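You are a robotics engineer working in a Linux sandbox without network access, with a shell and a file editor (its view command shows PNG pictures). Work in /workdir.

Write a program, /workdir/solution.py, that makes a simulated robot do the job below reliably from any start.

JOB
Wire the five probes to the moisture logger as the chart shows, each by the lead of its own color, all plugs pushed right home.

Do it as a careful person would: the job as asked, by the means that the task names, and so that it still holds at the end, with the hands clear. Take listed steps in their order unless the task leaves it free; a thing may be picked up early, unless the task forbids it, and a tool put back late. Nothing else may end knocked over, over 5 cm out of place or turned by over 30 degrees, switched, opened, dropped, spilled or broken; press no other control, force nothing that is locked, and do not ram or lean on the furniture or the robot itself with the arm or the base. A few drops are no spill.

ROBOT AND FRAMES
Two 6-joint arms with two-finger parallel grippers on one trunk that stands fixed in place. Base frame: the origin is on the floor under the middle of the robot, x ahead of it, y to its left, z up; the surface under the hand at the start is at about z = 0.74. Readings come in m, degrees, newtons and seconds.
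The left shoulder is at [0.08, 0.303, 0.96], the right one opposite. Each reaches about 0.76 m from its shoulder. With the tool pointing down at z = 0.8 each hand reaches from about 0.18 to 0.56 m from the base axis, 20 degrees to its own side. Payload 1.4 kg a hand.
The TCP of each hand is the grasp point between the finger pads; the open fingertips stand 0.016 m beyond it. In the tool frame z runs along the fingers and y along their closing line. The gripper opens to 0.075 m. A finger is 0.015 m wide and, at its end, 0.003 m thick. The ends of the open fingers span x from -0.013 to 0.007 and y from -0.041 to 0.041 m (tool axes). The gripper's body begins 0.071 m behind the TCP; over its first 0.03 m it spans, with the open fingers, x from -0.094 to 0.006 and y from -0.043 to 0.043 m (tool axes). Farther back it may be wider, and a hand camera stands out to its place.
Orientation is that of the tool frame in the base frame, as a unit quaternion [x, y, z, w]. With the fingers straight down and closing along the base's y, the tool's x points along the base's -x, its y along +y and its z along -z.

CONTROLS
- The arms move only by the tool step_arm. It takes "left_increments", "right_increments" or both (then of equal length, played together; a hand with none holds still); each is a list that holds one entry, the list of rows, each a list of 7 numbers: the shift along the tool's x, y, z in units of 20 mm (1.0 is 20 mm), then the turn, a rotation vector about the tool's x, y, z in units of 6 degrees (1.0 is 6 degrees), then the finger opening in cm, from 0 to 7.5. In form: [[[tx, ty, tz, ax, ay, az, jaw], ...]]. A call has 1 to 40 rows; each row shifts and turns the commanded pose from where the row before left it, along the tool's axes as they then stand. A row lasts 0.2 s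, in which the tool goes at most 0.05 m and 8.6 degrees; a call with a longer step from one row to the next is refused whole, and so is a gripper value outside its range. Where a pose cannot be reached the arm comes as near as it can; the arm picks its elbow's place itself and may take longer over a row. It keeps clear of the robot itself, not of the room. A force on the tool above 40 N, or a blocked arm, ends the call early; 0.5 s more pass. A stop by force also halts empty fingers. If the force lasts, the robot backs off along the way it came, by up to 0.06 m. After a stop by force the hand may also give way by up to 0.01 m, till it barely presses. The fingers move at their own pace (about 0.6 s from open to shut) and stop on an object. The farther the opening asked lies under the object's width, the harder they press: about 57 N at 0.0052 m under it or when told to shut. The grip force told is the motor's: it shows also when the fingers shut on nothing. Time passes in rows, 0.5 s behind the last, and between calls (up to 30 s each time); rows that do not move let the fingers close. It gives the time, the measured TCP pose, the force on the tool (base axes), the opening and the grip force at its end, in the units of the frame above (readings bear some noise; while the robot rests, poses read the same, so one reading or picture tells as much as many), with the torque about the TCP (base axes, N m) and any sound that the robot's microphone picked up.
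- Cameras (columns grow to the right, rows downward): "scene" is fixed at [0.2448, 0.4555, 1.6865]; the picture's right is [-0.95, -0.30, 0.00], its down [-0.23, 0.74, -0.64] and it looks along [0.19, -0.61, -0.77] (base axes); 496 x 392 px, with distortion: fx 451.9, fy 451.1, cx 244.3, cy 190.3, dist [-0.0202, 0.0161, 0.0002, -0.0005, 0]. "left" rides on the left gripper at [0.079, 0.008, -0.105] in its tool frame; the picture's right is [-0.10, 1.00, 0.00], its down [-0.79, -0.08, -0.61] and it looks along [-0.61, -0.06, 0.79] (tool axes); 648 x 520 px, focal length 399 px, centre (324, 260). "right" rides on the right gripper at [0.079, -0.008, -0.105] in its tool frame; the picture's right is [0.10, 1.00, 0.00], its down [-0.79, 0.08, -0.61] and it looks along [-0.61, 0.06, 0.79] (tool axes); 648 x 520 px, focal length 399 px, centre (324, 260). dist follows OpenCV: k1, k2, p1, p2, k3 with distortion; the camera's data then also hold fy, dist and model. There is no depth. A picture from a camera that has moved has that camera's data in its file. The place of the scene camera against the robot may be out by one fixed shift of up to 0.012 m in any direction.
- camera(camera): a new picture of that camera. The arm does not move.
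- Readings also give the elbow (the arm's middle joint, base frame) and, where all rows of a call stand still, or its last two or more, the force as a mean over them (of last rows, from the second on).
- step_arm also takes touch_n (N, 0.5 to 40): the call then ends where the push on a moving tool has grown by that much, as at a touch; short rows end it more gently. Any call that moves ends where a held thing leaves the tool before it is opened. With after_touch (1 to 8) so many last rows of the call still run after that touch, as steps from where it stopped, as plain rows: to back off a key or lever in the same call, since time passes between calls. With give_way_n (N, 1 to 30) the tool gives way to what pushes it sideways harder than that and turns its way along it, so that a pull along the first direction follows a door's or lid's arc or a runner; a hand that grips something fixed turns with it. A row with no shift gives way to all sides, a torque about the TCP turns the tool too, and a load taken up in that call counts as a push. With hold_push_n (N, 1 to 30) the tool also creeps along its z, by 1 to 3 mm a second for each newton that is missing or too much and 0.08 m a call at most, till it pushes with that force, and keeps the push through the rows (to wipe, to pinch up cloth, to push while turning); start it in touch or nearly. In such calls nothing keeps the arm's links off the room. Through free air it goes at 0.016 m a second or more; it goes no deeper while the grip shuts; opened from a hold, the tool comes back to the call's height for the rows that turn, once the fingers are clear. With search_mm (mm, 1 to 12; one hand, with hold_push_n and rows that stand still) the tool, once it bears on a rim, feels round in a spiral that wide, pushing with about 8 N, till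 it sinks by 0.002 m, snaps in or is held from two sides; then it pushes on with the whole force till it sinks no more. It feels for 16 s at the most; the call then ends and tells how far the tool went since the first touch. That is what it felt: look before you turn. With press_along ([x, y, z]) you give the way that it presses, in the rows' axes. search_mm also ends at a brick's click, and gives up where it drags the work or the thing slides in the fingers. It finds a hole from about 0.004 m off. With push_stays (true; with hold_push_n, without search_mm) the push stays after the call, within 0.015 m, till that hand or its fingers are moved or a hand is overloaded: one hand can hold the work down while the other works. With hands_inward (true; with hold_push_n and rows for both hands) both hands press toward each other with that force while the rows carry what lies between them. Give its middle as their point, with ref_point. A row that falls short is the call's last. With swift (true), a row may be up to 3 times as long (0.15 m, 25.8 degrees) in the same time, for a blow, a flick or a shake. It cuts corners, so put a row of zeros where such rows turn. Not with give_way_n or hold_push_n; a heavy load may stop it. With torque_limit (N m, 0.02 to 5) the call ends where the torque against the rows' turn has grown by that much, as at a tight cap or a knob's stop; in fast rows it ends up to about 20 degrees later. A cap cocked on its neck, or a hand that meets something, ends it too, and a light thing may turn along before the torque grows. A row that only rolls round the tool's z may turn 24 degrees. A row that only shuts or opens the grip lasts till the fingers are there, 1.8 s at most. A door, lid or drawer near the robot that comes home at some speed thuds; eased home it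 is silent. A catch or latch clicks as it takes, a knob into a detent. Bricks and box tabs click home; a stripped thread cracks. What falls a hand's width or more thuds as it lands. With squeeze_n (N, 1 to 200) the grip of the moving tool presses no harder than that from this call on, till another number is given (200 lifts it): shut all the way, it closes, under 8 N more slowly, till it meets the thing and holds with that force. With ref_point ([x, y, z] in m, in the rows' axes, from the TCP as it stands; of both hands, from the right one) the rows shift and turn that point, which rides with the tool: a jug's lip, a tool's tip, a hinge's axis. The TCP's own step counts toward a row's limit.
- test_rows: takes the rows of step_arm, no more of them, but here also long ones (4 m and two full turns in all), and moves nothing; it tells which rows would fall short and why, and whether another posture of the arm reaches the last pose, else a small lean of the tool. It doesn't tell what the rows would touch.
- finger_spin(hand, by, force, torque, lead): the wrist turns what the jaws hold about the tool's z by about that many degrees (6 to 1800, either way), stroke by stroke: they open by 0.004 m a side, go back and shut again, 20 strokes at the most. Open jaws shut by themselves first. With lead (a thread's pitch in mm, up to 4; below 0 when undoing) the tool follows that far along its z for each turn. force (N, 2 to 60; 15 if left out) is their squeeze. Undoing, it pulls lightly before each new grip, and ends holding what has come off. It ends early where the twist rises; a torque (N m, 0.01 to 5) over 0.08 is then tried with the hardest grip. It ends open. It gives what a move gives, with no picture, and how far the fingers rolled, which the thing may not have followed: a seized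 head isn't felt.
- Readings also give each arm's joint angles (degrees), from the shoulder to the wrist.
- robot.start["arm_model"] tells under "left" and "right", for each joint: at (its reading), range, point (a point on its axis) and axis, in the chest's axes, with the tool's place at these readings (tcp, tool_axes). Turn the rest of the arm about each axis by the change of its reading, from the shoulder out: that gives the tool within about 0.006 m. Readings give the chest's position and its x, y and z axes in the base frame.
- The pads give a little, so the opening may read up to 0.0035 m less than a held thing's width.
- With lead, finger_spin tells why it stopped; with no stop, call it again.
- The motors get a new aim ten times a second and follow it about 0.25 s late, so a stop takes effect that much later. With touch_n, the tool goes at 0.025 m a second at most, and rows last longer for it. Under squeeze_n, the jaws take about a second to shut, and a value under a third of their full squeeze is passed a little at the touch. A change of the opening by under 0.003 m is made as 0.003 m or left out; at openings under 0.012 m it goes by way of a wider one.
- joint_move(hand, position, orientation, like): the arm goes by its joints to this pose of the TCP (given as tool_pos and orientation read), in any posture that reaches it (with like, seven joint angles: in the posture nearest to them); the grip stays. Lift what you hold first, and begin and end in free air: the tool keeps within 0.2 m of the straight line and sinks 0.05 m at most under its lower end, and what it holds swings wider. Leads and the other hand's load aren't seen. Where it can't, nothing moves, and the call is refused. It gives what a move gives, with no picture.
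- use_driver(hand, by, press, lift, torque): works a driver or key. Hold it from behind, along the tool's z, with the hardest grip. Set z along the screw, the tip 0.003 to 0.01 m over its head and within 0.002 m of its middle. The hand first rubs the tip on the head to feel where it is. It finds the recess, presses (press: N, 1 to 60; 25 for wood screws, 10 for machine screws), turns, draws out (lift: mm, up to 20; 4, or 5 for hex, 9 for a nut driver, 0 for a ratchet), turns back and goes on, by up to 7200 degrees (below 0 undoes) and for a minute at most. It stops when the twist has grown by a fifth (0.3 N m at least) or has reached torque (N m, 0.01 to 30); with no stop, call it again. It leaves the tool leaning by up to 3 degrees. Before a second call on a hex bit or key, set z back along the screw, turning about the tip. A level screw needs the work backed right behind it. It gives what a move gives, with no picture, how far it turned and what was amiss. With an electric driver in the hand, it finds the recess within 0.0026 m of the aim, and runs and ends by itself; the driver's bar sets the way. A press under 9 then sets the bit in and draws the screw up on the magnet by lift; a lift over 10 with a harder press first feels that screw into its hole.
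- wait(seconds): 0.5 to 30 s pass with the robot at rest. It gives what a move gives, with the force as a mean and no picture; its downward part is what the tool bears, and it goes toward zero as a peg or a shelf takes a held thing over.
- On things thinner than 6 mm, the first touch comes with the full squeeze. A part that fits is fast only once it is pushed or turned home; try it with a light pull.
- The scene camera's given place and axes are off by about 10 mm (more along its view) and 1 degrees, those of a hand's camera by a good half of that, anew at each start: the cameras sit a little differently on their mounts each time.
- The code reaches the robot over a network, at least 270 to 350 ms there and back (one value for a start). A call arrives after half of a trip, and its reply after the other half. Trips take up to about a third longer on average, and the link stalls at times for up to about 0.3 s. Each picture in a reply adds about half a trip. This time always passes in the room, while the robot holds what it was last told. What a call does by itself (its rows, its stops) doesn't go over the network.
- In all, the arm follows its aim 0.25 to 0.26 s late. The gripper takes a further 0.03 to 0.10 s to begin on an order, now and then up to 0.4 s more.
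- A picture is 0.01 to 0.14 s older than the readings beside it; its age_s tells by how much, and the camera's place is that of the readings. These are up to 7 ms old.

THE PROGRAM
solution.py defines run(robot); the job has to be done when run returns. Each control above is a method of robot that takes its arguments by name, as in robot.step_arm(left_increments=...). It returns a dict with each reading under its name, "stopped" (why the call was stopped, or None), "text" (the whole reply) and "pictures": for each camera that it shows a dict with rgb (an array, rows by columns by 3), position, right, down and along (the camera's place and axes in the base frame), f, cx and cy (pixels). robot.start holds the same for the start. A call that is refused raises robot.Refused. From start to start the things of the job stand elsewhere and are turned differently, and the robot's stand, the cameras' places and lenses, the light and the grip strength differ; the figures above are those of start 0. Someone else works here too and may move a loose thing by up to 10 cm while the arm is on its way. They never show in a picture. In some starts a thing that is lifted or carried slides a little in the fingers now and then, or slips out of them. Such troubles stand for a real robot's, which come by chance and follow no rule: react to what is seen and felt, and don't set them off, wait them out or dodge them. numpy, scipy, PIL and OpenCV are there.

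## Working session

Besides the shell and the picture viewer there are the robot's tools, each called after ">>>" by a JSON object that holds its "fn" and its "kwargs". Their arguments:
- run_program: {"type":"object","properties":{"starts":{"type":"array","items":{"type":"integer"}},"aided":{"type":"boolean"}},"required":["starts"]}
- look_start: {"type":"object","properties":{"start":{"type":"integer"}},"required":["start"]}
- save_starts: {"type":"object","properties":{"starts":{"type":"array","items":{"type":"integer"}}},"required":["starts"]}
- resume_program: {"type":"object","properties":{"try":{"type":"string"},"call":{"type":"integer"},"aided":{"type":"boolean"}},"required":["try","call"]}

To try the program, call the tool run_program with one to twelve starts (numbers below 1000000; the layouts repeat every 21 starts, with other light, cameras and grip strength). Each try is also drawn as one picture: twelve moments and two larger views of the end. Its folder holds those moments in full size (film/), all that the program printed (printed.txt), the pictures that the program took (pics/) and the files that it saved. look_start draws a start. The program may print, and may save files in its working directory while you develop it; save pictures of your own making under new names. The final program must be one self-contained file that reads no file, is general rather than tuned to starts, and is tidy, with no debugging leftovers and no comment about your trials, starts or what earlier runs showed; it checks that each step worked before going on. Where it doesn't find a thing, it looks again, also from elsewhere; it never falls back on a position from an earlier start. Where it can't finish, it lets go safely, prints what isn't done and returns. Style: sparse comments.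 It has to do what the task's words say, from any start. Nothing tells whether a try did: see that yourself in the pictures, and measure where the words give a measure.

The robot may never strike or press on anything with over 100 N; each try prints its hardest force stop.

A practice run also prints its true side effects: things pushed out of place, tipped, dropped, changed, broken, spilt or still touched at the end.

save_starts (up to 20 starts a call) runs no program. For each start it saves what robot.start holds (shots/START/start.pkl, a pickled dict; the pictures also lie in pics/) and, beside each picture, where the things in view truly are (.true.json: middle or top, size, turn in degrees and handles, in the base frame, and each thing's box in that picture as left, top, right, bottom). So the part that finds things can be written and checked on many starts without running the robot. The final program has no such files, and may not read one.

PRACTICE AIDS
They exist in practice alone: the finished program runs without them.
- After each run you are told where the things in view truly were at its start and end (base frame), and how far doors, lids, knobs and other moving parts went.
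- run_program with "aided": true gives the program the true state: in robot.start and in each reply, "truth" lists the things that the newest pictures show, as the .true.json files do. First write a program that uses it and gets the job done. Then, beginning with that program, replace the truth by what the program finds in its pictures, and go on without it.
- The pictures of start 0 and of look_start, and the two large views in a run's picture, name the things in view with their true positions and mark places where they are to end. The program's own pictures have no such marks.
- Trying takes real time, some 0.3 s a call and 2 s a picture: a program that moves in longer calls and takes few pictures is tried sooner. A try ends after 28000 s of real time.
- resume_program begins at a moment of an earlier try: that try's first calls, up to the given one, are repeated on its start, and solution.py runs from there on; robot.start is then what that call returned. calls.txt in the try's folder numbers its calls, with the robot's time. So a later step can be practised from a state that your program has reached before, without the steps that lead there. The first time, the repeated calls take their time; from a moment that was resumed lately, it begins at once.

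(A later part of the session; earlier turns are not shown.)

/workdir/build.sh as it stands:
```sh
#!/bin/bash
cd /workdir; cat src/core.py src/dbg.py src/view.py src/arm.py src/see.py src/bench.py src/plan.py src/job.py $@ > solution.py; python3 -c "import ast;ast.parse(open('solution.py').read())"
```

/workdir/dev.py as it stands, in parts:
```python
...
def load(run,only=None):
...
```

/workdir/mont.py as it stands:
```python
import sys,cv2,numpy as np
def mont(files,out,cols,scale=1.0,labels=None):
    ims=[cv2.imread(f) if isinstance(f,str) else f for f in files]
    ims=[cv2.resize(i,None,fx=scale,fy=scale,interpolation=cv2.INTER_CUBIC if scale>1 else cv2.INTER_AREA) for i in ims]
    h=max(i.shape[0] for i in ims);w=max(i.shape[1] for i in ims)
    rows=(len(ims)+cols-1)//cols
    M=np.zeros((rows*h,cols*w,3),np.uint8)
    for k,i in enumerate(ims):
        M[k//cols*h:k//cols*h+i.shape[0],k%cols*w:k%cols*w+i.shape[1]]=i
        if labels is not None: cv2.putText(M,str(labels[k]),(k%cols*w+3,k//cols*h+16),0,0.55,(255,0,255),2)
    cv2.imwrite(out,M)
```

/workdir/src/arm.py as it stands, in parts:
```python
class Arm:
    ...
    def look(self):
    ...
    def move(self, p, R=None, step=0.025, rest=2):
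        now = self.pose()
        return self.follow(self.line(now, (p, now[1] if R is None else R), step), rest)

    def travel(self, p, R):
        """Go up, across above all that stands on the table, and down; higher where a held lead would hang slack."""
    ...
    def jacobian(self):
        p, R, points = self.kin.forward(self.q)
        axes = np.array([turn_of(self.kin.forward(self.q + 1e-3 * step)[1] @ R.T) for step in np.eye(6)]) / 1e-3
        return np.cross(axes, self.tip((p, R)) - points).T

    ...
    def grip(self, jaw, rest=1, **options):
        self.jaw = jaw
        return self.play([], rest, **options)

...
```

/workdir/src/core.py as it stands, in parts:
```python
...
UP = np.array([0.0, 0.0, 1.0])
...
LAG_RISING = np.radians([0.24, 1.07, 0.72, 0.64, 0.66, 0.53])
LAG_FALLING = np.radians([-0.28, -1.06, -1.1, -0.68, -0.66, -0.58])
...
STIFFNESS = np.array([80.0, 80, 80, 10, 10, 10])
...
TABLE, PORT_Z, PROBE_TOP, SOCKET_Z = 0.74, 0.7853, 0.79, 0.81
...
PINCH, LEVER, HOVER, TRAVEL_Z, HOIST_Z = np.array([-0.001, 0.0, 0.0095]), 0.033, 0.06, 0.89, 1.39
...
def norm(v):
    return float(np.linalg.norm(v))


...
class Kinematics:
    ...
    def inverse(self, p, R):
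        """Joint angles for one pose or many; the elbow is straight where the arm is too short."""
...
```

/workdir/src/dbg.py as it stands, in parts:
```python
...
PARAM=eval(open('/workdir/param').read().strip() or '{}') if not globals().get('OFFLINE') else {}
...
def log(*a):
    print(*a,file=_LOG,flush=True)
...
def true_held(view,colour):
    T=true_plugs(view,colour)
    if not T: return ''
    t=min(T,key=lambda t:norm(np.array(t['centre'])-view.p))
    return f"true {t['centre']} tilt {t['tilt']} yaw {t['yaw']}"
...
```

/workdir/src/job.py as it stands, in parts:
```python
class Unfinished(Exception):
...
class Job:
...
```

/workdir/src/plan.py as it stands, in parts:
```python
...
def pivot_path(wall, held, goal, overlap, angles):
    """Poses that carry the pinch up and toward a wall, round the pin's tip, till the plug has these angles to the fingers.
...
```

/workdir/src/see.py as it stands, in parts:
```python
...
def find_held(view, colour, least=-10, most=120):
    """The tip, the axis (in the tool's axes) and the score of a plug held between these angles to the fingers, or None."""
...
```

```bash
cd /workdir && python3 dg.py 026_start0 026_start3 026_start10 026_start12 026_start15 | cut -c1-260
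```

```text
== runs/026_start0
55 y (324,36>93)(373,39>92)v1 port:3.8 GR[-24,0,15][-4,0,0][-3,2,0] 68 W 4 49 W 15? 18? -7 30 HO 33 Ht3...ppp SEATED
116 y (357,30>112)v1 probe:3.6 GR[-12,0,0][-2,0,2][-1,1,2] 82? W 28 28 26 27 24 44 W 22? 23 1 28 27 Ht1...ppp SEATED
186 b (345,-450>99)(392,-441>96)v1 port:0.6 GR[0,0,15][-1,-2,2][0,-3,2] 68 W 21? 22? 25? 28 HO 28 Ht1...p SEATED
239 b (364,100>85)v1 probe:11.1 GL[0,0,0][2,-1,3][2,0,3] put[353,70]
260 b (389,81>119)v1 probe:7.5 GR[0,0,0][3,-1,2][3,-1,2] 82 W 25? 25? 15? 38 W 22? 22? 15? 38 W -5? 18? 15? 33 54 Ht3..ppp STOP@328p STOP@330p STOP@332p STOP@334pp STOP@337p STOP@339p STOP@341p STOP@343p SEATED
347 w (500,145>107)(546,159>108)v1 port:inf GL[0,0,-12][1,3,4][1,0,4] put[386,-89] HO
371 w (385,-57>-90)v1 port:0.3 GR[0,0,15][-2,2,0][-2,4,1] 68 W 54? 54 53 26 45 W 37? 40? 24? 37 W 29? 28? 27? 28 HO logger 31 H-t4 30 Ht4.....pppp SEATED
471 w (392,-614>-96)v1 probe:0.5 GR[0,0,15] ! replan 1.2[-2,0,1][-2,-2,1] 77 W 28? 35? 37? 22 23 Ht1...pp SEATED
520 g (614,-175>104)(657,-150>112)v1 port:7.7 GR[0,-12,8] ! replan 7.7[-2,3,2][-1,0,4] 86 W 38 54 23 43 W 24? 27? 41? 33 W 39? 36? 36 W 48? 31? 44? 32 HO 31 Ht8....................... 33 34 Ht11..pppppppp SEATED
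722 g (360,72>87)v1 probe:7.9 GR[-36,0,0][1,0,2][2,1,1] 85 W 6? 6? 36? 29 29 Ht1...ppp SEATED
776 r (666,-461>86)(714,-463>86)v1 port:inf GR[180,24,0][3,-1,1][3,2,3] put[372,-444] HO
796 r (372,-478>116)v1 port:4.2 GR[0,0,0][2,0,3][2,0,3] 82 W 21 45 W 30? 11? 7? 27 HO logger 28 Ht1....pppppp SEATED
868 r v1 probe:inf tr0.32 tr0.44 r (393,-648>-67)v6 probe:13.7 GR[180,-8,0][-2,-2,-1][-1,-4,0] put[337,-617]
898 r (361,-593>-65)v1 probe:4.8 GR[36,0,15][-3,0,0][-2,-1,1] 69 W 27? 16? 20? 28 sock 39 H-t4 30 Ht4...ppp SEATED
== runs/026_start3
54 b (343,-448>56)(382,-475>57)v1 port:1.3 GR[0,0,15][-2,-3,2][-1,0,2] 67 W 46? 31? 28? 26 HO 26 Ht2...ppp SEATED
107 b (381,-463>-103)v1 probe:0.5 GR[0,0,8][-2,1,2][-2,0,3] 74 W 27 24 46 W 6? 16 42 W 8? 20 30 36 38 40 W 13 41 43 Ht5..p STOP@180p STOP@182p STOP@184p STOP@186p STOP@188p SEATED
192 y (433,211>94)(482,216>95)v1 port:27.8 GL[180,0,0][-2,3,1][-2,8,1] put[392,-41] HO
215 y (387,-4>-109)v1 port:3.1 GR[0,0,0][2,-2,2][2,0,2] 84 W -7? -10? -10? -10? -6? 23? FAILED put[387,-401] HO
257 logger y (385,-417>110)v1 port:-0.5 GR[0,0,15] unseen[-1,-1,1][0,-4,2] 67 W 42 33? 4 23 HO 24 Ht1...p SEATED
308 y (412,-525>-58)v1 probe:12.1 GR[180,-8,-12][2,-2,1][3,-7,2] put[403,-468]
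327 y (420,-467>-57)v1 probe:6.1 GR[24,6,15][-1,0,1][-1,6,2] 66 W 22? 16? 54? 36 W 40? 33? 34? 27 27 Ht3...ppp SEATED
389 g (588,-222>113)(631,-201>114)v1 port:6.9 GR[0,-12,8] ! replan 6.6[-1,0,3][0,-4,4] 86 W 54? 27? 23? 31 W 39? 32? 29 HO logger 31 H-t8 31 Ht7...ppp SEATED
457 g (337,123>98)v1 probe:-1.4 GL[0,0,15][-1,-1,-5][-1,-1,-5] 67 W 9? 10? 8? 52 W 47? 27? 25? 35 W 13? 26? 34 W 38? 39? 34 35 Ht7.....ppp STOP@559p STOP@561p STOP@563ppp SEATED
569 r (648,-426>72)(692,-446>71)v1 port:11.2 GR[0,-24,0][1,-1,2][1,-4,4] put[385,-380] HO
592 logger r (379,-410>125)v1 port:1.0 GR[0,0,15] unseen[-2,-3,0][-1,-5,1] 67 W 42? 33? 34? 26 HO 28 Ht1...ppp SEATED
641 r (403,-640>-88)v1 probe:8.7 GR[24,0,0][0,-1,2][0,2,2] 85 W 54 54 28 18? 34 W 31? 37? 30 32 Ht4...ppp SEATED
703 w (628,93>123)(667,120>123)v1 port:inf GL[18,-8,-33][1,1,-1][1,1,1] put[370,-14] HO
727 w (370,20>-117)v1 port:4.9 GR[0,0,0][1,1,2][0,2,2] 85 W 37? 36? 6? 31 W 50? 3? 29 HO 31 Ht4...ppppp SEATED
797 w (374,-566>-96)v1 probe:-0.0 GR[12,0,15][-1,0,1][-1,3,1] 82? W 41? 49? 31? 25 25 Ht1...p SEATED
== runs/026_start10
54 b (361,-485>101)(409,-475>99)v1 port:1.2 GR[0,0,15][-2,-2,0][-1,-5,0] 67 W 6 47 W 13? 13? -10 21 HO 23 Ht1...pp SEATED
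116 b (383,-491>-101)v1 probe:0.7 GR[0,0,8][-2,1,2][-2,3,2] 74 W 17 50 W 9 46 W -9 4 38 W -7 40 42 Ht5....p STOP@191p STOP@193p STOP@195p STOP@197p STOP@199p SEATED
203 y (373,126>74)(419,112>69)v1 port:inf GR[180,8,-12][-1,0,0][0,3,1] put[381,-441] HO
229 logger y (383,-478>118)v1 port:0.5 GR[0,0,8][0,-2,1][0,-5,2] 75 W 53 16 39 W 15? 0 12 25 HO logger 28 H-t8 logger 27 Ht2...ppp SEATED
295 y (379,-530>-100)v1 probe:0.5 GR[0,0,15][-3,1,1][-3,3,1] 67 W 25? 22 -10? 20 22 Ht2...p SEATED
344 w (569,179>111)(613,197>111)v1 port:inf GL[-162,0,0][-3,0,8][-3,3,8] put[393,-60] HO
369 w (389,-28>-93)v1 port:2.0 GR[0,0,8][-2,2,1][-1,5,1] 74 W -4? 0? 54? 34 W 50? 44? 28 HO 29 Ht4...ppp SEATED
434 w (375,-588>-87)v1 probe:0.4 GR[12,0,15][-3,0,0][-3,2,0] 67 W 45? -4? 19? 19 20 Ht2...............p SEATED
543 g (610,-131>55)(649,-157>60)v1 port:14.8 GR[180,8,-24][5,-1,2][5,3,3] put[378,-61] HO
565 g (386,-35>-48)v1 port:0.2 GR[0,0,15][-3,1,1][-2,3,1] 68 W -10? 22? 47? 20 HO 21 Ht0...pp SEATED
616 g (385,85>94)v1 probe:5.5 GL[0,0,15][-2,0,3][-2,-4,3] 67 W 32? 41? 53 53 66 W 54 43 54 54? 65 W 54 54 53 54 65 W 54 54 54 64 FAILED put[371,58]
698 g (384,34>173)v1 probe:3.9 GR[-12,0,0][0,1,2][0,1,2] 84 W 36? 44? 2? 46 W 19? 44? 44 W 24? 36? 42 40 H-t1 40 H-t3 41 H-t3 44 H-t2 43 41 H-t1 41 H-t2 41 H-t3 43 H-t2 sock 42 FAILED put[371,58]
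790 g v1 probe:inf logger tr0.28 tr0.47 g (428,60>171)v6 probe:22.6 GL[0,0,-33] unseen
808 g (423,60>168)v1 probe:21.5 GL[0,-8,-24] unseen unseen[2,-2,2][4,-3,5] put[387,46]
827 g (407,8>107)v1 probe:1.2 GR[0,-6,8][-2,2,2][-2,-3,3] 75 W 53? 25? 29? 51 W 53? 11? 19? 45 W 22? 11? 19? 48 W 19? 5? 9? 40 39 Ht5.. STOP@906p STOP@908p STOP@910p STOP@912p STOP@914p SEATED
918 r (704,-438>89)v1 port:inf GRn[180,35,0][2,0,2][2,4,4][2,4,5] put[385,-434] HO
944 logger r (390,-461>68)v1 port:-0.2 GR[0,0,15][-3,-1,1][-2,-2,1] 74 W 17 48 W 16? 14? -9? 23 HO 26 Ht1.....ppp SEATED
1014 r (387,-662>-84)v1 probe:10.1 GR[180,-8,0][-2,-2,-2][-1,-5,-1] put[376,-38]
1034 r (393,-64>132)v1 probe:5.3 GR[0,-6,0][2,-3,3][2,-10,4] 82? W 7? 16? 21? 38 W -3? 8? 8? 32 W 2? 11? 30 42 34 Ht13...p STOP@1104pp STOP@1107p STOP@1109p STOP@1111p STOP@1113p STOP@1115p STOP@1117p STOP@1119p SEATED logger
== runs/026_start12
55 b (414,-445>115)(455,-422>118)v1 port:1.4 GR[0,0,15][-1,-1,3][-1,-2,3] 69 W 31? 28? 22? 22 HO 22 H-t3 22 H-t3 25 Ht2..ppp SEATED
110 b (502,-403>-85)v1 probe:inf GR[52,0,-33][4,-2,4][5,2,4] put[374,91]
130 b (414,44>137)v1 probe:3.4 GR[0,0,0][1,1,2][2,-1,2] 82? W 14? 29? 21? 34 34 Ht2..p STOP@171p STOP@173p STOP@175p STOP@177p STOP@179p STOP@181p STOP@183p STOP@185p STOP@187p STOP@189p STOP@191p STOP@193p STOP@195p 39 35 Ht6................................ 3
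326 b (392,74>-151)v1 probe:10.2 GL[0,0,0][0,0,4][2,3,4] put[374,91]
347 b (384,70>-172)v1 probe:4.9 GR[0,-6,0][0,1,1][1,-3,2] 87 W 54? 42? 54? 39 W 53? 21? 36 37 Ht3...p STOP@404p STOP@406p STOP@408p SEATED
412 y (406,193>132)(444,221>126)v1 port:13.5 GR[0,-24,0][2,1,-1][2,-2,1] put[418,-387] HO
438 y (416,-419>119)v1 port:0.3 GR[0,0,8][-1,-2,4][-1,-2,4] 74 W 25? 24? 1 27 HO 27 Ht2...ppp SEATED
489 y (426,-513>-109)v1 probe:0.9 GR[0,0,15][-3,-1,3][-2,3,4] 68 W 34 28 29 29 38 W 29 31 31 37 W 23? 27 32 37 W 27? 29 34 37 36 H-t2 41 H-t2 41 H-t0 39 H-t1 38 37 H-t2 38 H-t3 45 H-t2 40 H-t4 35 FAILED put[436,-466]
600 logger y (460,-435>175)v1 probe:7.1 GR[-36,0,0][1,-1,5] STOP@612[2,2,4] 87? W 48? -6? 53? -2? 0? 2? FAILED put[435,-446]
640 y (446,-403>-127)v1 probe:5.6 GR[-36,0,8][-2,0,5][-2,3,5] 77 W 54 54 54 56 W 53? 54 54? 56 W 54? 54 54? 57 W 54? 54? 54? 56 FAILED put[435,-446]
713 logger y (438,-417>-143)v1 probe:3.4 GR[12,0,0][-1,0,5][0,2,5] 86 W 29 25 21 46 W 40? 42? 20 42 W 14? 14 19 41 W 37? 13? 16 39 40 H-t0 40 H-t0 38 H-t1 41 H-t1 38 38 H-t1 39 H-t2 46 H-t1 39 H-t6 39 FAILED put[433,-429]
821 sock logger y (440,-397>-152)v1 probe:1.9 GR[0,0,0][2,0,5][3,2,5] 82 W 23 49 W 23 47 W 42? 19 45 W 13? 16 42 42 Ht1.. STOP@886p STOP@888p STOP@890p STOP@892p STOP@894p STOP@896p STOP@898p STOP@900p STOP@902p STOP@904p STOP@906p STOP@908p STOP@910p STOP@912
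921 logger y (469,-376>-139)v1 probe:4.0 GR[-24,0,0][-1,2,5][0,5,6] 82 W 52? 13? 16 46 W 14 45 W 13? 15 54 41 42 W 20 42 42 Ht2.. STOP@993p STOP@995p STOP@997p STOP@999p STOP@1001p STOP@1003p STOP@1005p STOP@1007p STOP@1009p STOP@1011p STOP@1013p STOP@1015p ST
1028 logger y (460,-364>-147)v1 probe:2.7 GR[0,6,0][0,2,4][1,5,5] 82 W 17? 19? 13? 45 W 9? 15 43 W 8? 14? 26 42 W 30? 13 43 43 Ht2.. STOP@1101p STOP@1103p STOP@1105p STOP@1107p STOP@1109p STOP@1111p STOP@1113p STOP@1115p STOP@1117p STOP@1119p STOP@1121p STOP@1
1175 logger y (455,-346>-148)v1 probe:2.3 GR[-12,0,0][-1,1,5][0,4,6] 82 W 43? 15 46 W 26? 14 44 W 14? 32 52 44 43 41 W 15 42 43 Ht1.. STOP@1248p STOP@1250p STOP@1252p STOP@1254p STOP@1256p STOP@1258p STOP@1260p STOP@1262p STOP@1264p STOP@1266p STOP@1268p STOP@
1322 y (454,-329>-152)v1 probe:1.2 GR[0,0,0][1,0,5][2,2,5] 82 W 54? 23? 40? 76 W 12? 26? 52? 65 W 53? 54? 52 44 44 42 W 14 42 41 Ht1.. STOP@1398p STOP@1400
== runs/026_start15
57 b (319,80>59)(361,56>59)v1 port:1.4 GL[0,0,15][-3,-2,1][-2,-1,1] 67 W 25? 23 40? 18 HO 24 Ht1..p SEATED
102 b (392,72>-103)v1 probe:3.1 GL[0,0,0][2,1,4][2,0,4] 82 W 53 30 28 35 42 42 42 W 8 22 41 W 33? 14 39 W 28? 11 30 32 39 39 Ht3..p STOP@183p STOP@185p STOP@187p STOP@189p STOP@191p STOP@193p STOP@195p STOP@197p STOP@199p STOP@201p STOP@203p STOP@205p STOP@207
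238 y (312,719>77)(358,708>78)v1 port:15.7 GL[180,0,-12][0,0,4][0,2,4] put[371,122] HO
260 y (376,88>107)v1 port:-0.4 GL[0,0,15][-2,-1,1][-1,-3,2] 71 W 54 54 54 67 W 54 52 50 54 54 56 W 54 54 54 54 26 41 W 0 11? 15 41 HO logger 44 H-t2 45 Ht2.....pppppp SEATED
369 y v1 probe:inf tr0.4 y (365,42>-87)v3 probe:2.0 GL[12,0,15][-3,1,3][-2,-1,3] 67 W 14 43 W 27? 11? 13 35 W 26? 2? 33 37 34 Ht4..p STOP@440p STOP@442p STOP@444p STOP@446p STOP@448p STOP@450p STOP@452p STOP@454p STOP@456p STOP@458p STOP@460p SEATED
464 g (585,394>97)(631,400>96)v1 port:7.3 GL[-12,-6,0][0,5,4][0,3,5] 87 W 30? 51? 51? 41 W 34? 30? 15? 36 W 38? 32? 26? 32 HO logger 43 H-t7 sock 42 H-t6 33 Ht7...p REACH@550p REACH@552p REACH@554p REACH@556p STOP@558p STOP@560p REACH@562p REACH@564p REACH@566
578 g (402,106>-85)v1 probe:0.5 GL[0,6,15][-3,2,3][-4,9,3] 68 W 50? 52? 49? 34 W 13? 37? 31 31 Ht4...ppp STOP@638p STOP@640p STOP@642p STOP@644pp STOP@647p STOP@649p STOP@651p STOP@653p SEATED
657 w (616,667>110)(571,652>108)v2 port:inf GLn[0,-35,0][2,-3,3][3,-6,4][3,-6,6] put[391,190] HO
686 w (433,176>27)v1 port:inf GLn[-18,0,10][-2,-1,4][-2,1,4] put[391,190] HO
708 w (382,161>60)v1 port:-0.1 GL[0,0,15][-2,-2,3][-2,2,3] 68 W 35 21 47 W 27? 22? 20? 27 HO logger 30 H-t2 28 H-t2 33 Ht2..ppp SEATED
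774 w (438,29>-101)v1 probe:5.6 GL[0,0,0][1,1,4][2,1,4] 83? W 51? 54? 31? 72 73 73? FAILED put[394,57]
818 w (401,89>-133)v1 probe:2.7 GL[12,0,0][-2,1,4][-1,1,4] 86? W 17? 35? 37? 82 82 82 W 23? 29? 32? 74 73 73? FAILED put[394,57]
874 w (401,87>-129)v1 probe:3.2 GL[12,0,0][-1,0,4][0,0,4] 86? W 46? 54? 54? 87? 86? 87? FAILED put[394,57]
913 w (401,89>-136)v1 probe:2.9 GL[0,6,0][0,2,4][1,8,4] 86? W 15? 32? 52? 86? 86? 86? FAILED put[394,57]
953 w (401,89>-136)v1 probe:2.9 GL[0,6,0][0,3,4][1,10,4] 86? W 53? 35? 54? 87? 86? 86? FAILED put[394,57]
993 w (401,90>-135)v1 probe:3.0 GL[0,0,0][2,1,4][2,0,4] 86? W 53? 54? 50? 86? 85? 86? FAILED put[394,57]
1032 w (400,89>-136)v1 probe:2.8 GL[0,6,0][0,1,4][0,9,4] 86? W 47? 54? 34? 87? 86? 88? FAILED put[394,57]
1072 w (398,87>-136)v1 probe:2.7 GL[12,0,0][1,-1,4][1,0,4] 85? W 17? 35? 40? 85? 84? 83? FAILED put[394,57]
1111 w (401,89>-134)v1 probe:2.7 GL[12,0,0][0,1,4][-1,0,4] 85? W 38? 34? 53? 86? 87? 86? FAILED put[394,57]
1150 r (595,91>97)(642,97>91)v1 port:19.8 GL[0,-16,-12][-1,1,3][1,-2,4] put[365,175] HO
1170 r (368,145>116)v1 port:0.1 GL[0,0,15][0,-1,2][0,-2,2] 67 W 53? 49 51 54 20 39 W 35? 11? 18 41 W 32? 8? 14 39 W 4? 40? 10? 37 HO 43 44 H-t8 40 H-t8 40 H-t6 37 38 H-t2 logger 38 H-t2 38 Ht2...pp SEATED
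1288 r (391,36>-107)v1 probe:5.2 GL[0,0,0][1,-1,4][1,-1,4] 85 W -10? 32? -10? 55 W 11? 53? 52? 31 32 Ht0..p SEATED
1346 w (394,89>-145)v1 probe:1.8 GL[0,0,0][1,-2,4][1,-1,4] 86? W 45? 52? 52? 77 77? 79? FAILED put[375,76]
1385 w (381,105>-130)v1 probe:2.6 GL[0,6,0][2,0,4][3,8,4] 85? W
```

```bash
cd /workdir && cat src/e25.py; ls runs/026_start1 | head -30; cat dev.py | head -60; python3 - <<'E'
import pickle
S=pickle.load(open('/workdir/runs/026_start1/state.pkl','rb'))
for v in S['views']:
    if v['n']==126:
        for t in v['truth']: print(t)
E
```

```text
def run(robot):
    job = Job(Spy(robot))
    try:
        job.survey()
        far = [c for c in job.order() if job.plan_by_plug(c, 'port').cost > 8]
        log('far', far)
        for colour in far:
            for k in range(4):
                checkpoint(job)
                job.advance(colour, 'port', -9)
                if job.bench.places[colour] and max(p[0] for p in job.bench.places[colour]) < 0.52: break
    finally:
        dump(job)
calls.txt
ck106.pkl
ck198.pkl
ck225.pkl
ck303.pkl
ck368.pkl
ck392.pkl
ck458.pkl
ck54.pkl
ck552.pkl
ck572.pkl
ck623.pkl
ck679.pkl
ck700.pkl
ck761.pkl
film
film.png
log.txt
pics
printed.txt
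solution.py
state.pkl
import pickle,glob,time,sys,json,os
from mont import mont
OFFLINE=True
for _f in ('core','dbg','view','arm','see','bench','plan','job'): exec(compile(open(f'/workdir/src/{_f}.py').read(),f'/workdir/src/{_f}.py','exec'))
def bgr(v): return v.rgb[...,::-1].copy()
def dots(im,uv,c=(0,255,255),r=1):
    for p in np.reshape(uv,(-1,2)):
        if np.all(np.abs(p)<3000): cv2.circle(im,(int(round(p[0]*8)),int(round(p[1]*8))),int(r*8),c,-1,cv2.LINE_AA,3)
class Fake:
    Refused=Exception
def load(run,only=None):
    run=run if run.startswith('runs') else 'runs/'+run
    S=pickle.load(open(run+'/state.pkl','rb')); r=Fake(); r.start=S['start']; job=Job(r)
    for a in job.arms:
        a.errors=np.r_[S['errors'][a.side],0,0,0][:15]; p,R=a.told; pic=r.start['pictures'][a.side]
        a.mount=S['mounts'][a.side] if 'mounts' in S else (R.T@(pic['position']-p),R.T@camera_axes(pic))
    job.bench.__dict__.update(S['bench']); views=[]
    files=sorted(glob.glob(run+'/pics/*.png'),key=lambda f:int(os.path.basename(f).split('_')[0])); files=[f for f in files if '/000_' not in f and 'scene' not in f]
    files=files[-len(S['views']):]
    for d,f in zip(S['views'],files):
        if only is not None and d['n'] not in only: continue
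        a=job.arms[d['side']=='right']; a.opening=d['opening']; a.q=d['q']; a.held=d.get('held')
        v=View(dict(d['picture'],rgb=cv2.imread(f)[...,::-1]),a); v.n=d['n']; v.truth=d['truth']; v.file=f; views.append(v)
    return job,views
def load_rec(s):
    f=f'v/rec{s}.pkl'
    r=Fake(); r.start=pickle.load(open(f'shots/{s}/start.pkl','rb')); job=Job(r); views=[]
    for k,e in enumerate(pickle.load(open(f'runs/012_start{s}/rec.pkl','rb'))):
        a=job.arms[e['side']=='right']; a.opening=e['opening']; v=View(e['pic'],a); v.n=k; v.truth=e['truth']; views.append(v)
    b=job.bench
    if not os.path.exists(f):
        sights=[(v,find_rings(v),find_sockets(v)) for v in views]
        for v,rings,_ in sights:
            P=v.on_plane(rings,PORT_Z); row=row_of_ports(P)
            if row is not None: b.set_ports(P[row])
        tips=[]
        for a in job.arms:
            own=[v for v in views[:12] if v.arm is a]; tips.append((own[0],find_fingertips(own)))
        b.guess_sockets(sights)
        for l in(True,False): b.calibrate(job.arms,tips,sights,l)
        pickle.dump((b.logger,b.sockets,[a.errors for a in job.arms]),open(f,'wb'))
    b.logger,b.sockets,E=pickle.load(open(f,'rb'))
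    for a,e in zip(job.arms,E): a.errors=e
    for v in views: v.place()
    return job,views
def mosaic(job,V,z=0.743,cell=0.0015):
    y0=job.bench.logger[1]
    xs=np.arange(0.85,0.22,-cell); ys=np.arange(y0+0.62,y0-0.55,-cell)
    P=np.dstack(np.meshgrid(xs,ys,[z],indexing='ij')); best=np.zeros(P.shape[:2]); im=np.zeros(P.shape,np.uint8)
    for v in V:
        d=v.origin-P; w=d[...,2]/lengths(d)*v.shows(P); m=w>best; best[m]=w[m]; im[m]=sample(bgr(v),v.project(P))[m]
    return im,lambda p:np.stack([(ys[0]-p[...,1])/cell,(xs[0]-p[...,0])/cell],-1)
BGR=dict(blue=(255,120,0),green=(0,255,0),yellow=(0,255,255),white=(255,255,255),red=(0,0,255))
def draw_bench(job,im,px):
    b=job.bench
    xs=np.arange(0.22,0.85,0.002); ys=np.arange(-1,1,0.002); P=np.dstack(np.meshgrid(xs,ys,[TABLE+0.02],indexing='ij'))
    dots(im,px(P[abs(b.clearance(P))<0.0008]),(255,0,255),0.5); dots(im,px(P[abs(b.mapped(b.ground,P))<0.0015]),(255,255,0),0.5)
def truth_job(s):
    r=Fake(); r.start=pickle.load(open(f'shots/{s}/start.pkl','rb')); job=Job(r); b=job.bench
    T={}
{'name': 'blue probe lead', 'centre': [0.413, -0.271, 0.822], 'corners': [[0.394, -0.117, 0.821], [0.394, -0.117, 0.821], [0.393, -0.381, 0.826], [0.436, -0.373, 0.833]], 'top_z': 0.849}
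{'name': 'blue probe plug', 'centre': [0.394, -0.117, 0.797], 'size': [0.013, 0.013, 0.052], 'yaw': -52.0, 'tilt': 0, 'foot_top_z': [0.771, 0.823]}
{'name': 'blue probe plug', 'centre': [0.385, -0.338, 0.782], 'size': [0.013, 0.013, 0.052], 'yaw': -104.0, 'tilt': 23, 'foot_top_z': [0.755, 0.809]}
{'name': 'green probe lead', 'centre': [0.648, -0.265, 0.743], 'corners': [[0.647, -0.157, 0.746], [0.603, -0.176, 0.746], [0.645, -0.352, 0.742], [0.679, -0.344, 0.742]], 'top_z': 0.746}
{'name': 'green probe plug', 'centre': [0.593, -0.154, 0.746], 'size': [0.013, 0.013, 0.052], 'yaw': -165.0, 'tilt': 90, 'foot_top_z': [0.74, 0.753]}
{'name': 'green probe plug', 'centre': [0.637, -0.135, 0.746], 'size': [0.013, 0.013, 0.052], 'yaw': -162.0, 'tilt': 90, 'foot_top_z': [0.74, 0.753]}
{'name': 'yellow probe lead', 'centre': [0.382, 0.097, 0.743], 'corners': [[0.399, 0.2, 0.746], [0.351, 0.197, 0.746], [0.365, 0.015, 0.742], [0.406, 0.014, 0.742]], 'top_z': 0.746}
{'name': 'yellow probe plug', 'centre': [0.35, 0.221, 0.746], 'size': [0.013, 0.013, 0.052], 'yaw': 36.0, 'tilt': 90, 'foot_top_z': [0.74, 0.753]}
{'name': 'yellow probe plug', 'centre': [0.398, 0.224, 0.746], 'size': [0.013, 0.013, 0.052], 'yaw': 15.0, 'tilt': 90, 'foot_top_z': [0.74, 0.753]}
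{'name': 'white probe lead', 'centre': [0.568, 0.168, 0.743], 'corners': [[0.47, 0.22, 0.746], [0.47, 0.21, 0.746], [0.628, 0.11, 0.742], [0.646, 0.134, 0.742]], 'top_z': 0.746}
{'name': 'white probe plug', 'centre': [0.472, 0.243, 0.746], 'size': [0.013, 0.013, 0.052], 'yaw': 166.0, 'tilt': 90, 'foot_top_z': [0.74, 0.753]}
{'name': 'white probe plug', 'centre': [0.52, 0.24, 0.746], 'size': [0.013, 0.013, 0.052], 'yaw': 161.0, 'tilt': 90, 'foot_top_z': [0.74, 0.753]}
{'name': 'red probe lead', 'centre': [0.616, -0.634, 0.743], 'corners': [[0.603, -0.531, 0.746], [0.558, -0.548, 0.746], [0.625, -0.717, 0.742], [0.663, -0.703, 0.742]], 'top_z': 0.746}
{'name': 'red probe plug', 'centre': [0.549, -0.526, 0.746], 'size': [0.013, 0.013, 0.052], 'yaw': 59.0, 'tilt': 90, 'foot_top_z': [0.74, 0.753]}
{'name': 'red probe plug', 'centre': [0.594, -0.509, 0.746], 'size': [0.013, 0.013, 0.052], 'yaw': -170.0, 'tilt': 90, 'foot_top_z': [0.74, 0.753]}
{'name': 'door slab core', 'centre': [0.506, -0.348, 0.775], 'size': [0.1, 0.1, 0.07], 'yaw': -78.0, 'tilt': 0, 'foot_top_z': [0.74, 0.81]}
```

```bash
cd /workdir && cat > src/e27.py <<'E'

def lever(self, arm, colour, wall, held, goal, overlap):
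    inward, path = wall[1], functools.partial(pivot_path, wall, held, goal, PARAM['overlap'])
    (p,), (R,) = pivot_path(wall, held, goal, 0, [held])
    arm.travel(p - 0.02 * inward + 0.06 * UP, R) and arm.move(p - 0.015 * inward, R, 0.015, 0)
    arm.grip(0, 2, squeeze_n=PARAM.get('squeeze', 5))
    poses = list(zip(*path(np.linspace(held - 10, goal - 3, 6))))
    poses += [(poses[-1][0] + k * 0.003 * inward, poses[-1][1]) for k in range(1, 6)]
    for pose in poses:
        arm.move(*pose, 0.004)
        p, R = arm.pose()
        lag = arm.kin.inverse(*arm.aim) - arm.q
        spring = (lag - np.clip(lag, LAG_FALLING, LAG_RISING)) * STIFFNESS
        J = arm.jacobian()
        v = arm.look()
        lg = [t['centre'] for t in v.truth if 'logger' in t['name']]
        log('EXP cmd', round(1000 * (pose[0] + pose[1] @ PINCH - wall[0]) @ inward, 1), 'act', round(1000 * (p + R @ PINCH - wall[0]) @ inward, 1),
            'z', round(1000 * ((p + R @ PINCH)[2] - TABLE), 1), 'lean', np.degrees(np.arcsin(-R[:, 2] @ inward)).round(1),
            'F', round(float(spring @ (inward @ J) / norm(inward @ J) ** 2), 1), np.linalg.lstsq(J.T[1:5] / STIFFNESS[1:5, None], (spring / STIFFNESS)[1:5], rcond=0.05)[0], true_held(v, colour), lg)
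    p, R = arm.pose()
    arm.move(p - 0.02 * inward, R, 0.01, 0)
    arm.grip(0, 2, squeeze_n=200)
    arm.move(p - 0.03 * inward + 0.065 * UP, R)
    find_held(arm.look(), colour)
    raise Unfinished('done')
Job.lever = lever
E
./build.sh src/e27.py; echo "{'limit':200,'resume':'/workdir/runs/026_start1/ck106.pkl','squeeze':2.5,'overlap':4e-3}" > param; head -3 runs/026_start1/calls.txt; grep -n "^10[5-7]" runs/026_start1/calls.txt | cut -c1-150
```

```text
1 4.2 s step_arm
2 5.2 s joint_move
3 11.9 s step_arm
105:105 273.7 s step_arm
106:106 275.5 s step_arm
107:107 280.8 s step_arm
```

>>> {"fn": "resume_program", "kwargs": {"try": "026_start1", "call": 106, "aided": true}}

```text
start 1: the program ran to its end; ended at 354 s after 45 calls; force stops 0; side effects: ml blue lead b is still touched; ml blue lead is still touched; picture: runs/027_start1/film.png
truly, at the start (base frame, m): blue probe lead middle [0.373, -0.512, 0.743]; blue probe plug middle [0.366, -0.385, 0.746], turned -1.0 degrees; blue probe plug middle [0.413, -0.391, 0.746], turned 23.0 degrees; green probe lead middle [0.648, -0.265, 0.743]; green probe plug middle [0.593, -0.154, 0.746], turned -165.0 degrees; green probe plug middle [0.637, -0.135, 0.746], turned -162.0 degrees; yellow probe lead middle [0.382, 0.097, 0.743]; yellow probe plug middle [0.35, 0.221, 0.746], turned 36.0 degrees; yellow probe plug middle [0.398, 0.224, 0.746], turned 15.0 degrees; white probe lead middle [0.568, 0.168, 0.743]; white probe plug middle [0.472, 0.243, 0.746], turned 166.0 degrees; white probe plug middle [0.52, 0.24, 0.746], turned 161.0 degrees; red probe lead middle [0.616, -0.634, 0.743]; red probe plug middle [0.594, -0.509, 0.746], turned -170.0 degrees; air probe stand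 middle [0.467, -0.498, 0.775], turned -86.0 degrees; door slab core middle [0.506, -0.348, 0.775], turned -78.0 degrees
truly, at the end (base frame, m): blue probe lead middle [0.407, -0.272, 0.845]; blue probe plug middle [0.387, -0.355, 0.852], turned -101.0 degrees; green probe lead middle [0.648, -0.265, 0.743]; green probe plug middle [0.593, -0.154, 0.746], turned -165.0 degrees; green probe plug middle [0.637, -0.135, 0.746], turned -162.0 degrees; yellow probe lead middle [0.382, 0.097, 0.743]; yellow probe plug middle [0.35, 0.221, 0.746], turned 36.0 degrees; yellow probe plug middle [0.398, 0.224, 0.746], turned 15.0 degrees; white probe lead middle [0.568, 0.168, 0.743]; white probe plug middle [0.472, 0.243, 0.746], turned 166.0 degrees; white probe plug middle [0.52, 0.24, 0.746], turned 161.0 degrees; red probe lead middle [0.616, -0.634, 0.743]; red probe plug middle [0.549, -0.526, 0.746], turned 59.0 degrees; red probe plug middle [0.594, -0.509, 0.746], turned -170.0 degrees; door slab core middle [0.506, -0.348, 0.775], turned -78.0 degrees; moisture logger middle [0.387, -0.196, 0.762], turned -91.0 degrees
Not finished: done
```

```bash
cd /workdir && sed -n '/^wall/,$p' runs/027_start1/log.txt | grep -v " pic " | cut -c1-200
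```

```text
wall [ 377.5 -332.3  749. ] [  1.9 100. ] [30.] goal 22
#122 right t 313.6 p [ 370.2 -374.1  875.4] lag [ 0.3  0.7  1.  -2.5  0.9  0.6] F [-0.1 -0.7  2.4] open 11.8 53.4 elbow 111.4 111.4 
#123 right t 315.2 p [ 376.  -375.   831.3] lag [ 0.3  0.6  0.9 -0.9  0.8  0.7] F [ 0.7 -1.3  3.4] open 11.8 52.5 elbow 116.6 116.6 
#124 right t 316.9 p [ 372.  -370.3  771.4] lag [ 0.4  0.6  0.9 -1.8  0.8  0.8] F [ 1.3 -1.   2.2] open 11.8 52.7 elbow 121.0 120.9 
#125 right t 318.1 p [ 374.4 -370.2  769.5] lag [ 0.3  0.6  0.3 -0.1  0.7  0.4] F [ 0.2 -1.2  1.9] open 12.6 5.8 elbow 121.5 121.6 
#126 right t 320.6 p [ 377.  -352.5  776.8] lag [ 0.6 -1.4 -1.   0.7 -1.1  0.5] F [-1.3 -3.8 -3.6] open 12.6 6.3 elbow 120.3 120.3 
EXP cmd -22.1 act -25.5 z 28.9 lean 28.2 F 1.3 [-0.1  0.7  1.2] true [0.385, -0.344, 0.77] tilt 40 yaw -104.0 [[0.387, -0.206, 0.762]]
#128 right t 322.9 p [ 376.7 -353.4  781.8] lag [ 0.  -1.4 -1.1  1.  -1.9 -0.8] F [-0.5 -0.9 -4.4] open 12.6 5.8 elbow 120.2 120.2 
EXP cmd -18.4 act -26.2 z 33.7 lean 26.3 F 0.3 [-0.2  1.5  1.4] true [0.385, -0.344, 0.775] tilt 41 yaw -104.0 [[0.387, -0.206, 0.762]]
#130 right t 325.4 p [ 376.9 -349.3  786.6] lag [ 0.1 -1.4 -1.1  0.9 -3.2 -0.8] F [ 0.5 -1.3 -3.3] open 12.6 6.6 elbow 119.9 119.9 
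EXP cmd -14.1 act -21.9 z 38.4 lean 24.7 F 0.6 [-0.1  2.6  1.4] true [0.385, -0.342, 0.779] tilt 35 yaw -102.0 [[0.387, -0.206, 0.762]]
#132 right t 328.0 p [ 376.7 -349.1  790. ] lag [-0.  -1.5 -1.1  0.9 -3.3 -0.8] F [-0.2 -1.3 -4.2] open 12.6 6.1 elbow 119.5 119.5 
EXP cmd -9.4 act -21.4 z 41.5 lean 22.2 F 0.6 [-0.   2.7  1.5] true [0.385, -0.342, 0.782] tilt 35 yaw -103.0 [[0.387, -0.206, 0.762]]
#134 right t 331.3 p [ 377.4 -345.3  794.2] lag [ 0.3 -1.2 -0.9  0.7 -4.1 -0.7] F [-0.5 -2.  -4.4] open 12.6 5.0 elbow 119.2 119.1 
EXP cmd -4.2 act -17.3 z 45.7 lean 20.2 F 1.0 [0.2 3.3 0.6] true [0.385, -0.34, 0.786] tilt 29 yaw -103.0 [[0.387, -0.206, 0.762]]
#136 right t 334.0 p [ 376.8 -344.7  795.1] lag [ 0.3 -1.3 -0.8  0.9 -4.5 -0.9] F [ 0.5 -1.6 -4.7] open 12.6 5.1 elbow 119.0 119.0 
EXP cmd 1.1 act -16.2 z 46.4 lean 17.8 F 1.1 [0.2 3.6 0.9] true [0.385, -0.34, 0.787] tilt 28 yaw -103.0 [[0.387, -0.206, 0.762]]
#138 right t 336.8 p [ 377.6 -340.7  796.5] lag [ 1.  -1.1 -0.7  0.7 -4.5  0.4] F [ 0.8 -3.7 -3. ] open 12.6 5.4 elbow 118.9 118.9 
EXP cmd 4.1 act -12.3 z 47.8 lean 17.8 F 3.3 [0.3 3.5 0.1] true [0.385, -0.338, 0.788] tilt 22 yaw -103.0 [[0.387, -0.206, 0.762]]
#140 right t 339.6 p [ 377.  -338.9  796.7] lag [ 1.3 -1.1  0.8  0.5 -4.3  0.5] F [ 4.9 -5.4 -0.5] open 12.6 4.8 elbow 119.0 118.9 
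EXP cmd 7.1 act -10.5 z 48.0 lean 17.6 F 4.3 [ 0.3  3.4 -0.2] true [0.385, -0.337, 0.788] tilt 20 yaw -103.0 [[0.387, -0.206, 0.762]]
#142 right t 342.5 p [ 376.7 -335.3  795.8] lag [ 1.2 -1.1  0.6  0.7 -4.4  0.5] F [ 4.  -5.4 -0.8] open 12.6 5.0 elbow 119.2 119.2 
EXP cmd 10.1 act -6.8 z 47.1 lean 17.7 F 3.8 [0.2 3.5 0. ] true [0.385, -0.333, 0.787] tilt 20 yaw -102.0 [[0.387, -0.203, 0.762]]
#144 right t 345.2 p [ 377.9 -332.3  796.5] lag [ 1.1 -1.  -1.1  0.9 -4.5  0.5] F [-2.3 -4.8 -3.1] open 12.6 5.1 elbow 119.1 119.1 
EXP cmd 13.1 act -3.9 z 47.8 lean 17.8 F 3.7 [0.1 3.6 0.2] true [0.386, -0.33, 0.788] tilt 20 yaw -102.0 [[0.387, -0.2, 0.762]]
#146 right t 347.9 p [ 378.3 -328.2  796.4] lag [ 0.9  1.  -0.9  0.6 -4.4  0.5] F [-6.2 -4.6  0.6] open 12.6 4.9 elbow 119.0 118.9 
EXP cmd 16.1 act 0.3 z 47.7 lean 17.8 F 3.1 [ 0.2  3.5 -0. ] true [0.387, -0.326, 0.788] tilt 19 yaw -101.0 [[0.387, -0.196, 0.762]]
#148 right t 349.8 p [ 378.5 -338.5  794.4] lag [-0.4  0.6 -0.9 -0.8 -0.6 -1. ] F [-6.3  1.7  1.4] open 12.6 5.7 elbow 118.9 118.8 
#149 right t 351.1 p [ 380.2 -336.3  794.7] lag [-0.4  0.6 -0.8 -0.4 -0.6 -0.5] F [-5.4  1.3  1.5] open 11.8 57.2 elbow 118.8 118.8 
#150 right t 352.9 p [ 379.  -358.2  861.4] lag [-0.3 -1.1 -1.   0.8  0.7 -0.7] F [-1.   1.  -3.9] open 11.8 56.6 elbow 112.3 112.2 
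  held 151 blue alpha 39.5 [-0.6  0.5] score 9.9 TRUE -2/38
```

```bash
cd /workdir && cat > src/e28.py <<'E'

def lever(self, arm, colour, wall, held, goal, overlap):
    p, R = arm.pose()
    arm.move(p - 0.05 * UP, R)
    def g(jaw, s, rest=2):
        arm.grip(jaw, rest, squeeze_n=s); log('EXP', jaw, s, rest)
    for s in (5, 4, 3, 2, 1, 1):
        g(0, s); g(0, s); g(0, 200)
    for s in (8, 6, 5, 4, 3, 2, 1):
        g(0, s)
    for s in (2, 3, 4, 5):
        g(0, s)
    for jaw in (1.2, 1.22, 1.24, 1.26, 1.28):
        g(0, 200); g(jaw, 200); g(jaw, 200)
    raise Unfinished('done')
Job.lever = lever
E
./build.sh src/e28.py
```

```text
(no output)
```

>>> {"fn": "resume_program", "kwargs": {"try": "026_start1", "call": 106, "aided": true}}

```text
start 1: the program ran to its end; ended at 367 s after 60 calls; force stops 0; side effects: ml blue lead b is still touched; picture: runs/028_start1/film.png
truly, at the start (base frame, m): blue probe lead middle [0.373, -0.512, 0.743]; blue probe plug middle [0.366, -0.385, 0.746], turned -1.0 degrees; blue probe plug middle [0.413, -0.391, 0.746], turned 23.0 degrees; green probe lead middle [0.648, -0.265, 0.743]; green probe plug middle [0.593, -0.154, 0.746], turned -165.0 degrees; green probe plug middle [0.637, -0.135, 0.746], turned -162.0 degrees; yellow probe lead middle [0.382, 0.097, 0.743]; yellow probe plug middle [0.35, 0.221, 0.746], turned 36.0 degrees; yellow probe plug middle [0.398, 0.224, 0.746], turned 15.0 degrees; white probe lead middle [0.568, 0.168, 0.743]; white probe plug middle [0.472, 0.243, 0.746], turned 166.0 degrees; white probe plug middle [0.52, 0.24, 0.746], turned 161.0 degrees; red probe lead middle [0.616, -0.634, 0.743]; red probe plug middle [0.594, -0.509, 0.746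], turned -170.0 degrees; air probe stand middle [0.467, -0.498, 0.775], turned -86.0 degrees; door slab core middle [0.506, -0.348, 0.775], turned -78.0 degrees
truly, at the end (base frame, m): blue probe lead middle [0.36, -0.258, 0.8]; blue probe plug middle [0.386, -0.446, 0.75], turned 61.0 degrees; green probe lead middle [0.648, -0.265, 0.743]; green probe plug middle [0.637, -0.135, 0.746], turned -162.0 degrees; yellow probe lead middle [0.382, 0.097, 0.743]; yellow probe plug middle [0.35, 0.221, 0.746], turned 36.0 degrees; yellow probe plug middle [0.398, 0.224, 0.746], turned 15.0 degrees; white probe lead middle [0.568, 0.168, 0.743]; white probe plug middle [0.472, 0.243, 0.746], turned 166.0 degrees; white probe plug middle [0.52, 0.24, 0.746], turned 161.0 degrees; air probe stand middle [0.467, -0.498, 0.775], turned -86.0 degrees; door slab core middle [0.506, -0.348, 0.775], turned -78.0 degrees; moisture logger middle [0.387, -0.206, 0.762], turned -91.0 degrees; long walnut block middle [0.352, 0.645, 0.749], turned -91.0 degrees; long walnut block middle [0.424, 0.645, 0.749], turned -89.0 degrees; window slab core middle [0.506, -0.069, 0.775], turned -93.0 degrees
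Not finished: done
```

```bash
cd /workdir && sed -n '/^wall/,$p' runs/028_start1/log.txt | grep -v " pic " | sed 's/.* t \([0-9.]*\) .* open/\1 open/; s/elbow.*//' | paste - - | head -60
```

```text
wall [ 377.5 -332.3  749. ] [  1.9 100. ] [30.] goal 22	307.3 open 11.8 53.7 
308.5 open 12.4 6.0 	EXP 0 5 2
309.8 open 12.6 6.7 	EXP 0 5 2
311.0 open 11.5 57.1 	EXP 0 200 2
312.3 open 12.4 7.3 	EXP 0 4 2
313.5 open 12.4 7.4 	EXP 0 4 2
314.7 open 11.5 57.0 	EXP 0 200 2
316.0 open 12.4 7.8 	EXP 0 3 2
317.2 open 12.4 7.5 	EXP 0 3 2
318.4 open 11.5 56.8 	EXP 0 200 2
319.7 open 12.6 6.0 	EXP 0 2 2
320.9 open 12.6 6.1 	EXP 0 2 2
322.2 open 11.5 57.0 	EXP 0 200 2
324.1 open 12.6 5.2 	EXP 0 1 2
325.8 open 12.6 5.7 	EXP 0 1 2
327.1 open 11.5 56.9 	EXP 0 200 2
328.5 open 12.6 6.0 	EXP 0 1 2
329.7 open 12.6 5.2 	EXP 0 1 2
330.9 open 11.5 56.9 	EXP 0 200 2
332.2 open 12.4 9.8 	EXP 0 8 2
333.5 open 12.4 10.3 	EXP 0 6 2
334.7 open 12.6 6.0 	EXP 0 5 2
335.9 open 12.6 6.7 	EXP 0 4 2
337.1 open 12.6 6.1 	EXP 0 3 2
338.4 open 12.6 6.1 	EXP 0 2 2
339.6 open 12.6 5.6 	EXP 0 1 2
340.8 open 12.6 5.5 	EXP 0 2 2
342.0 open 12.6 5.8 	EXP 0 3 2
343.2 open 12.6 5.4 	EXP 0 4 2
344.5 open 12.6 5.3 	EXP 0 5 2
345.7 open 11.5 57.1 	EXP 0 200 2
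347.5 open 12.6 5.2 	EXP 1.2 200 2
348.7 open 12.6 5.5 	EXP 1.2 200 2
350.1 open 11.8 49.1 	EXP 0 200 2
351.9 open 12.6 4.3 	EXP 1.22 200 2
353.1 open 12.6 4.1 	EXP 1.22 200 2
354.3 open 11.5 55.9 	EXP 0 200 2
356.2 open 12.6 0.7 	EXP 1.24 200 2
357.4 open 12.6 1.7 	EXP 1.24 200 2
358.9 open 11.5 53.0 	EXP 0 200 2
360.7 open 12.6 1.2 	EXP 1.26 200 2
361.9 open 12.6 0.7 	EXP 1.26 200 2
363.4 open 11.5 49.9 	EXP 0 200 2
365.1 open 12.8 1.5 	EXP 1.28 200 2
366.4 open 12.8 1.8 	EXP 1.28 200 2
```

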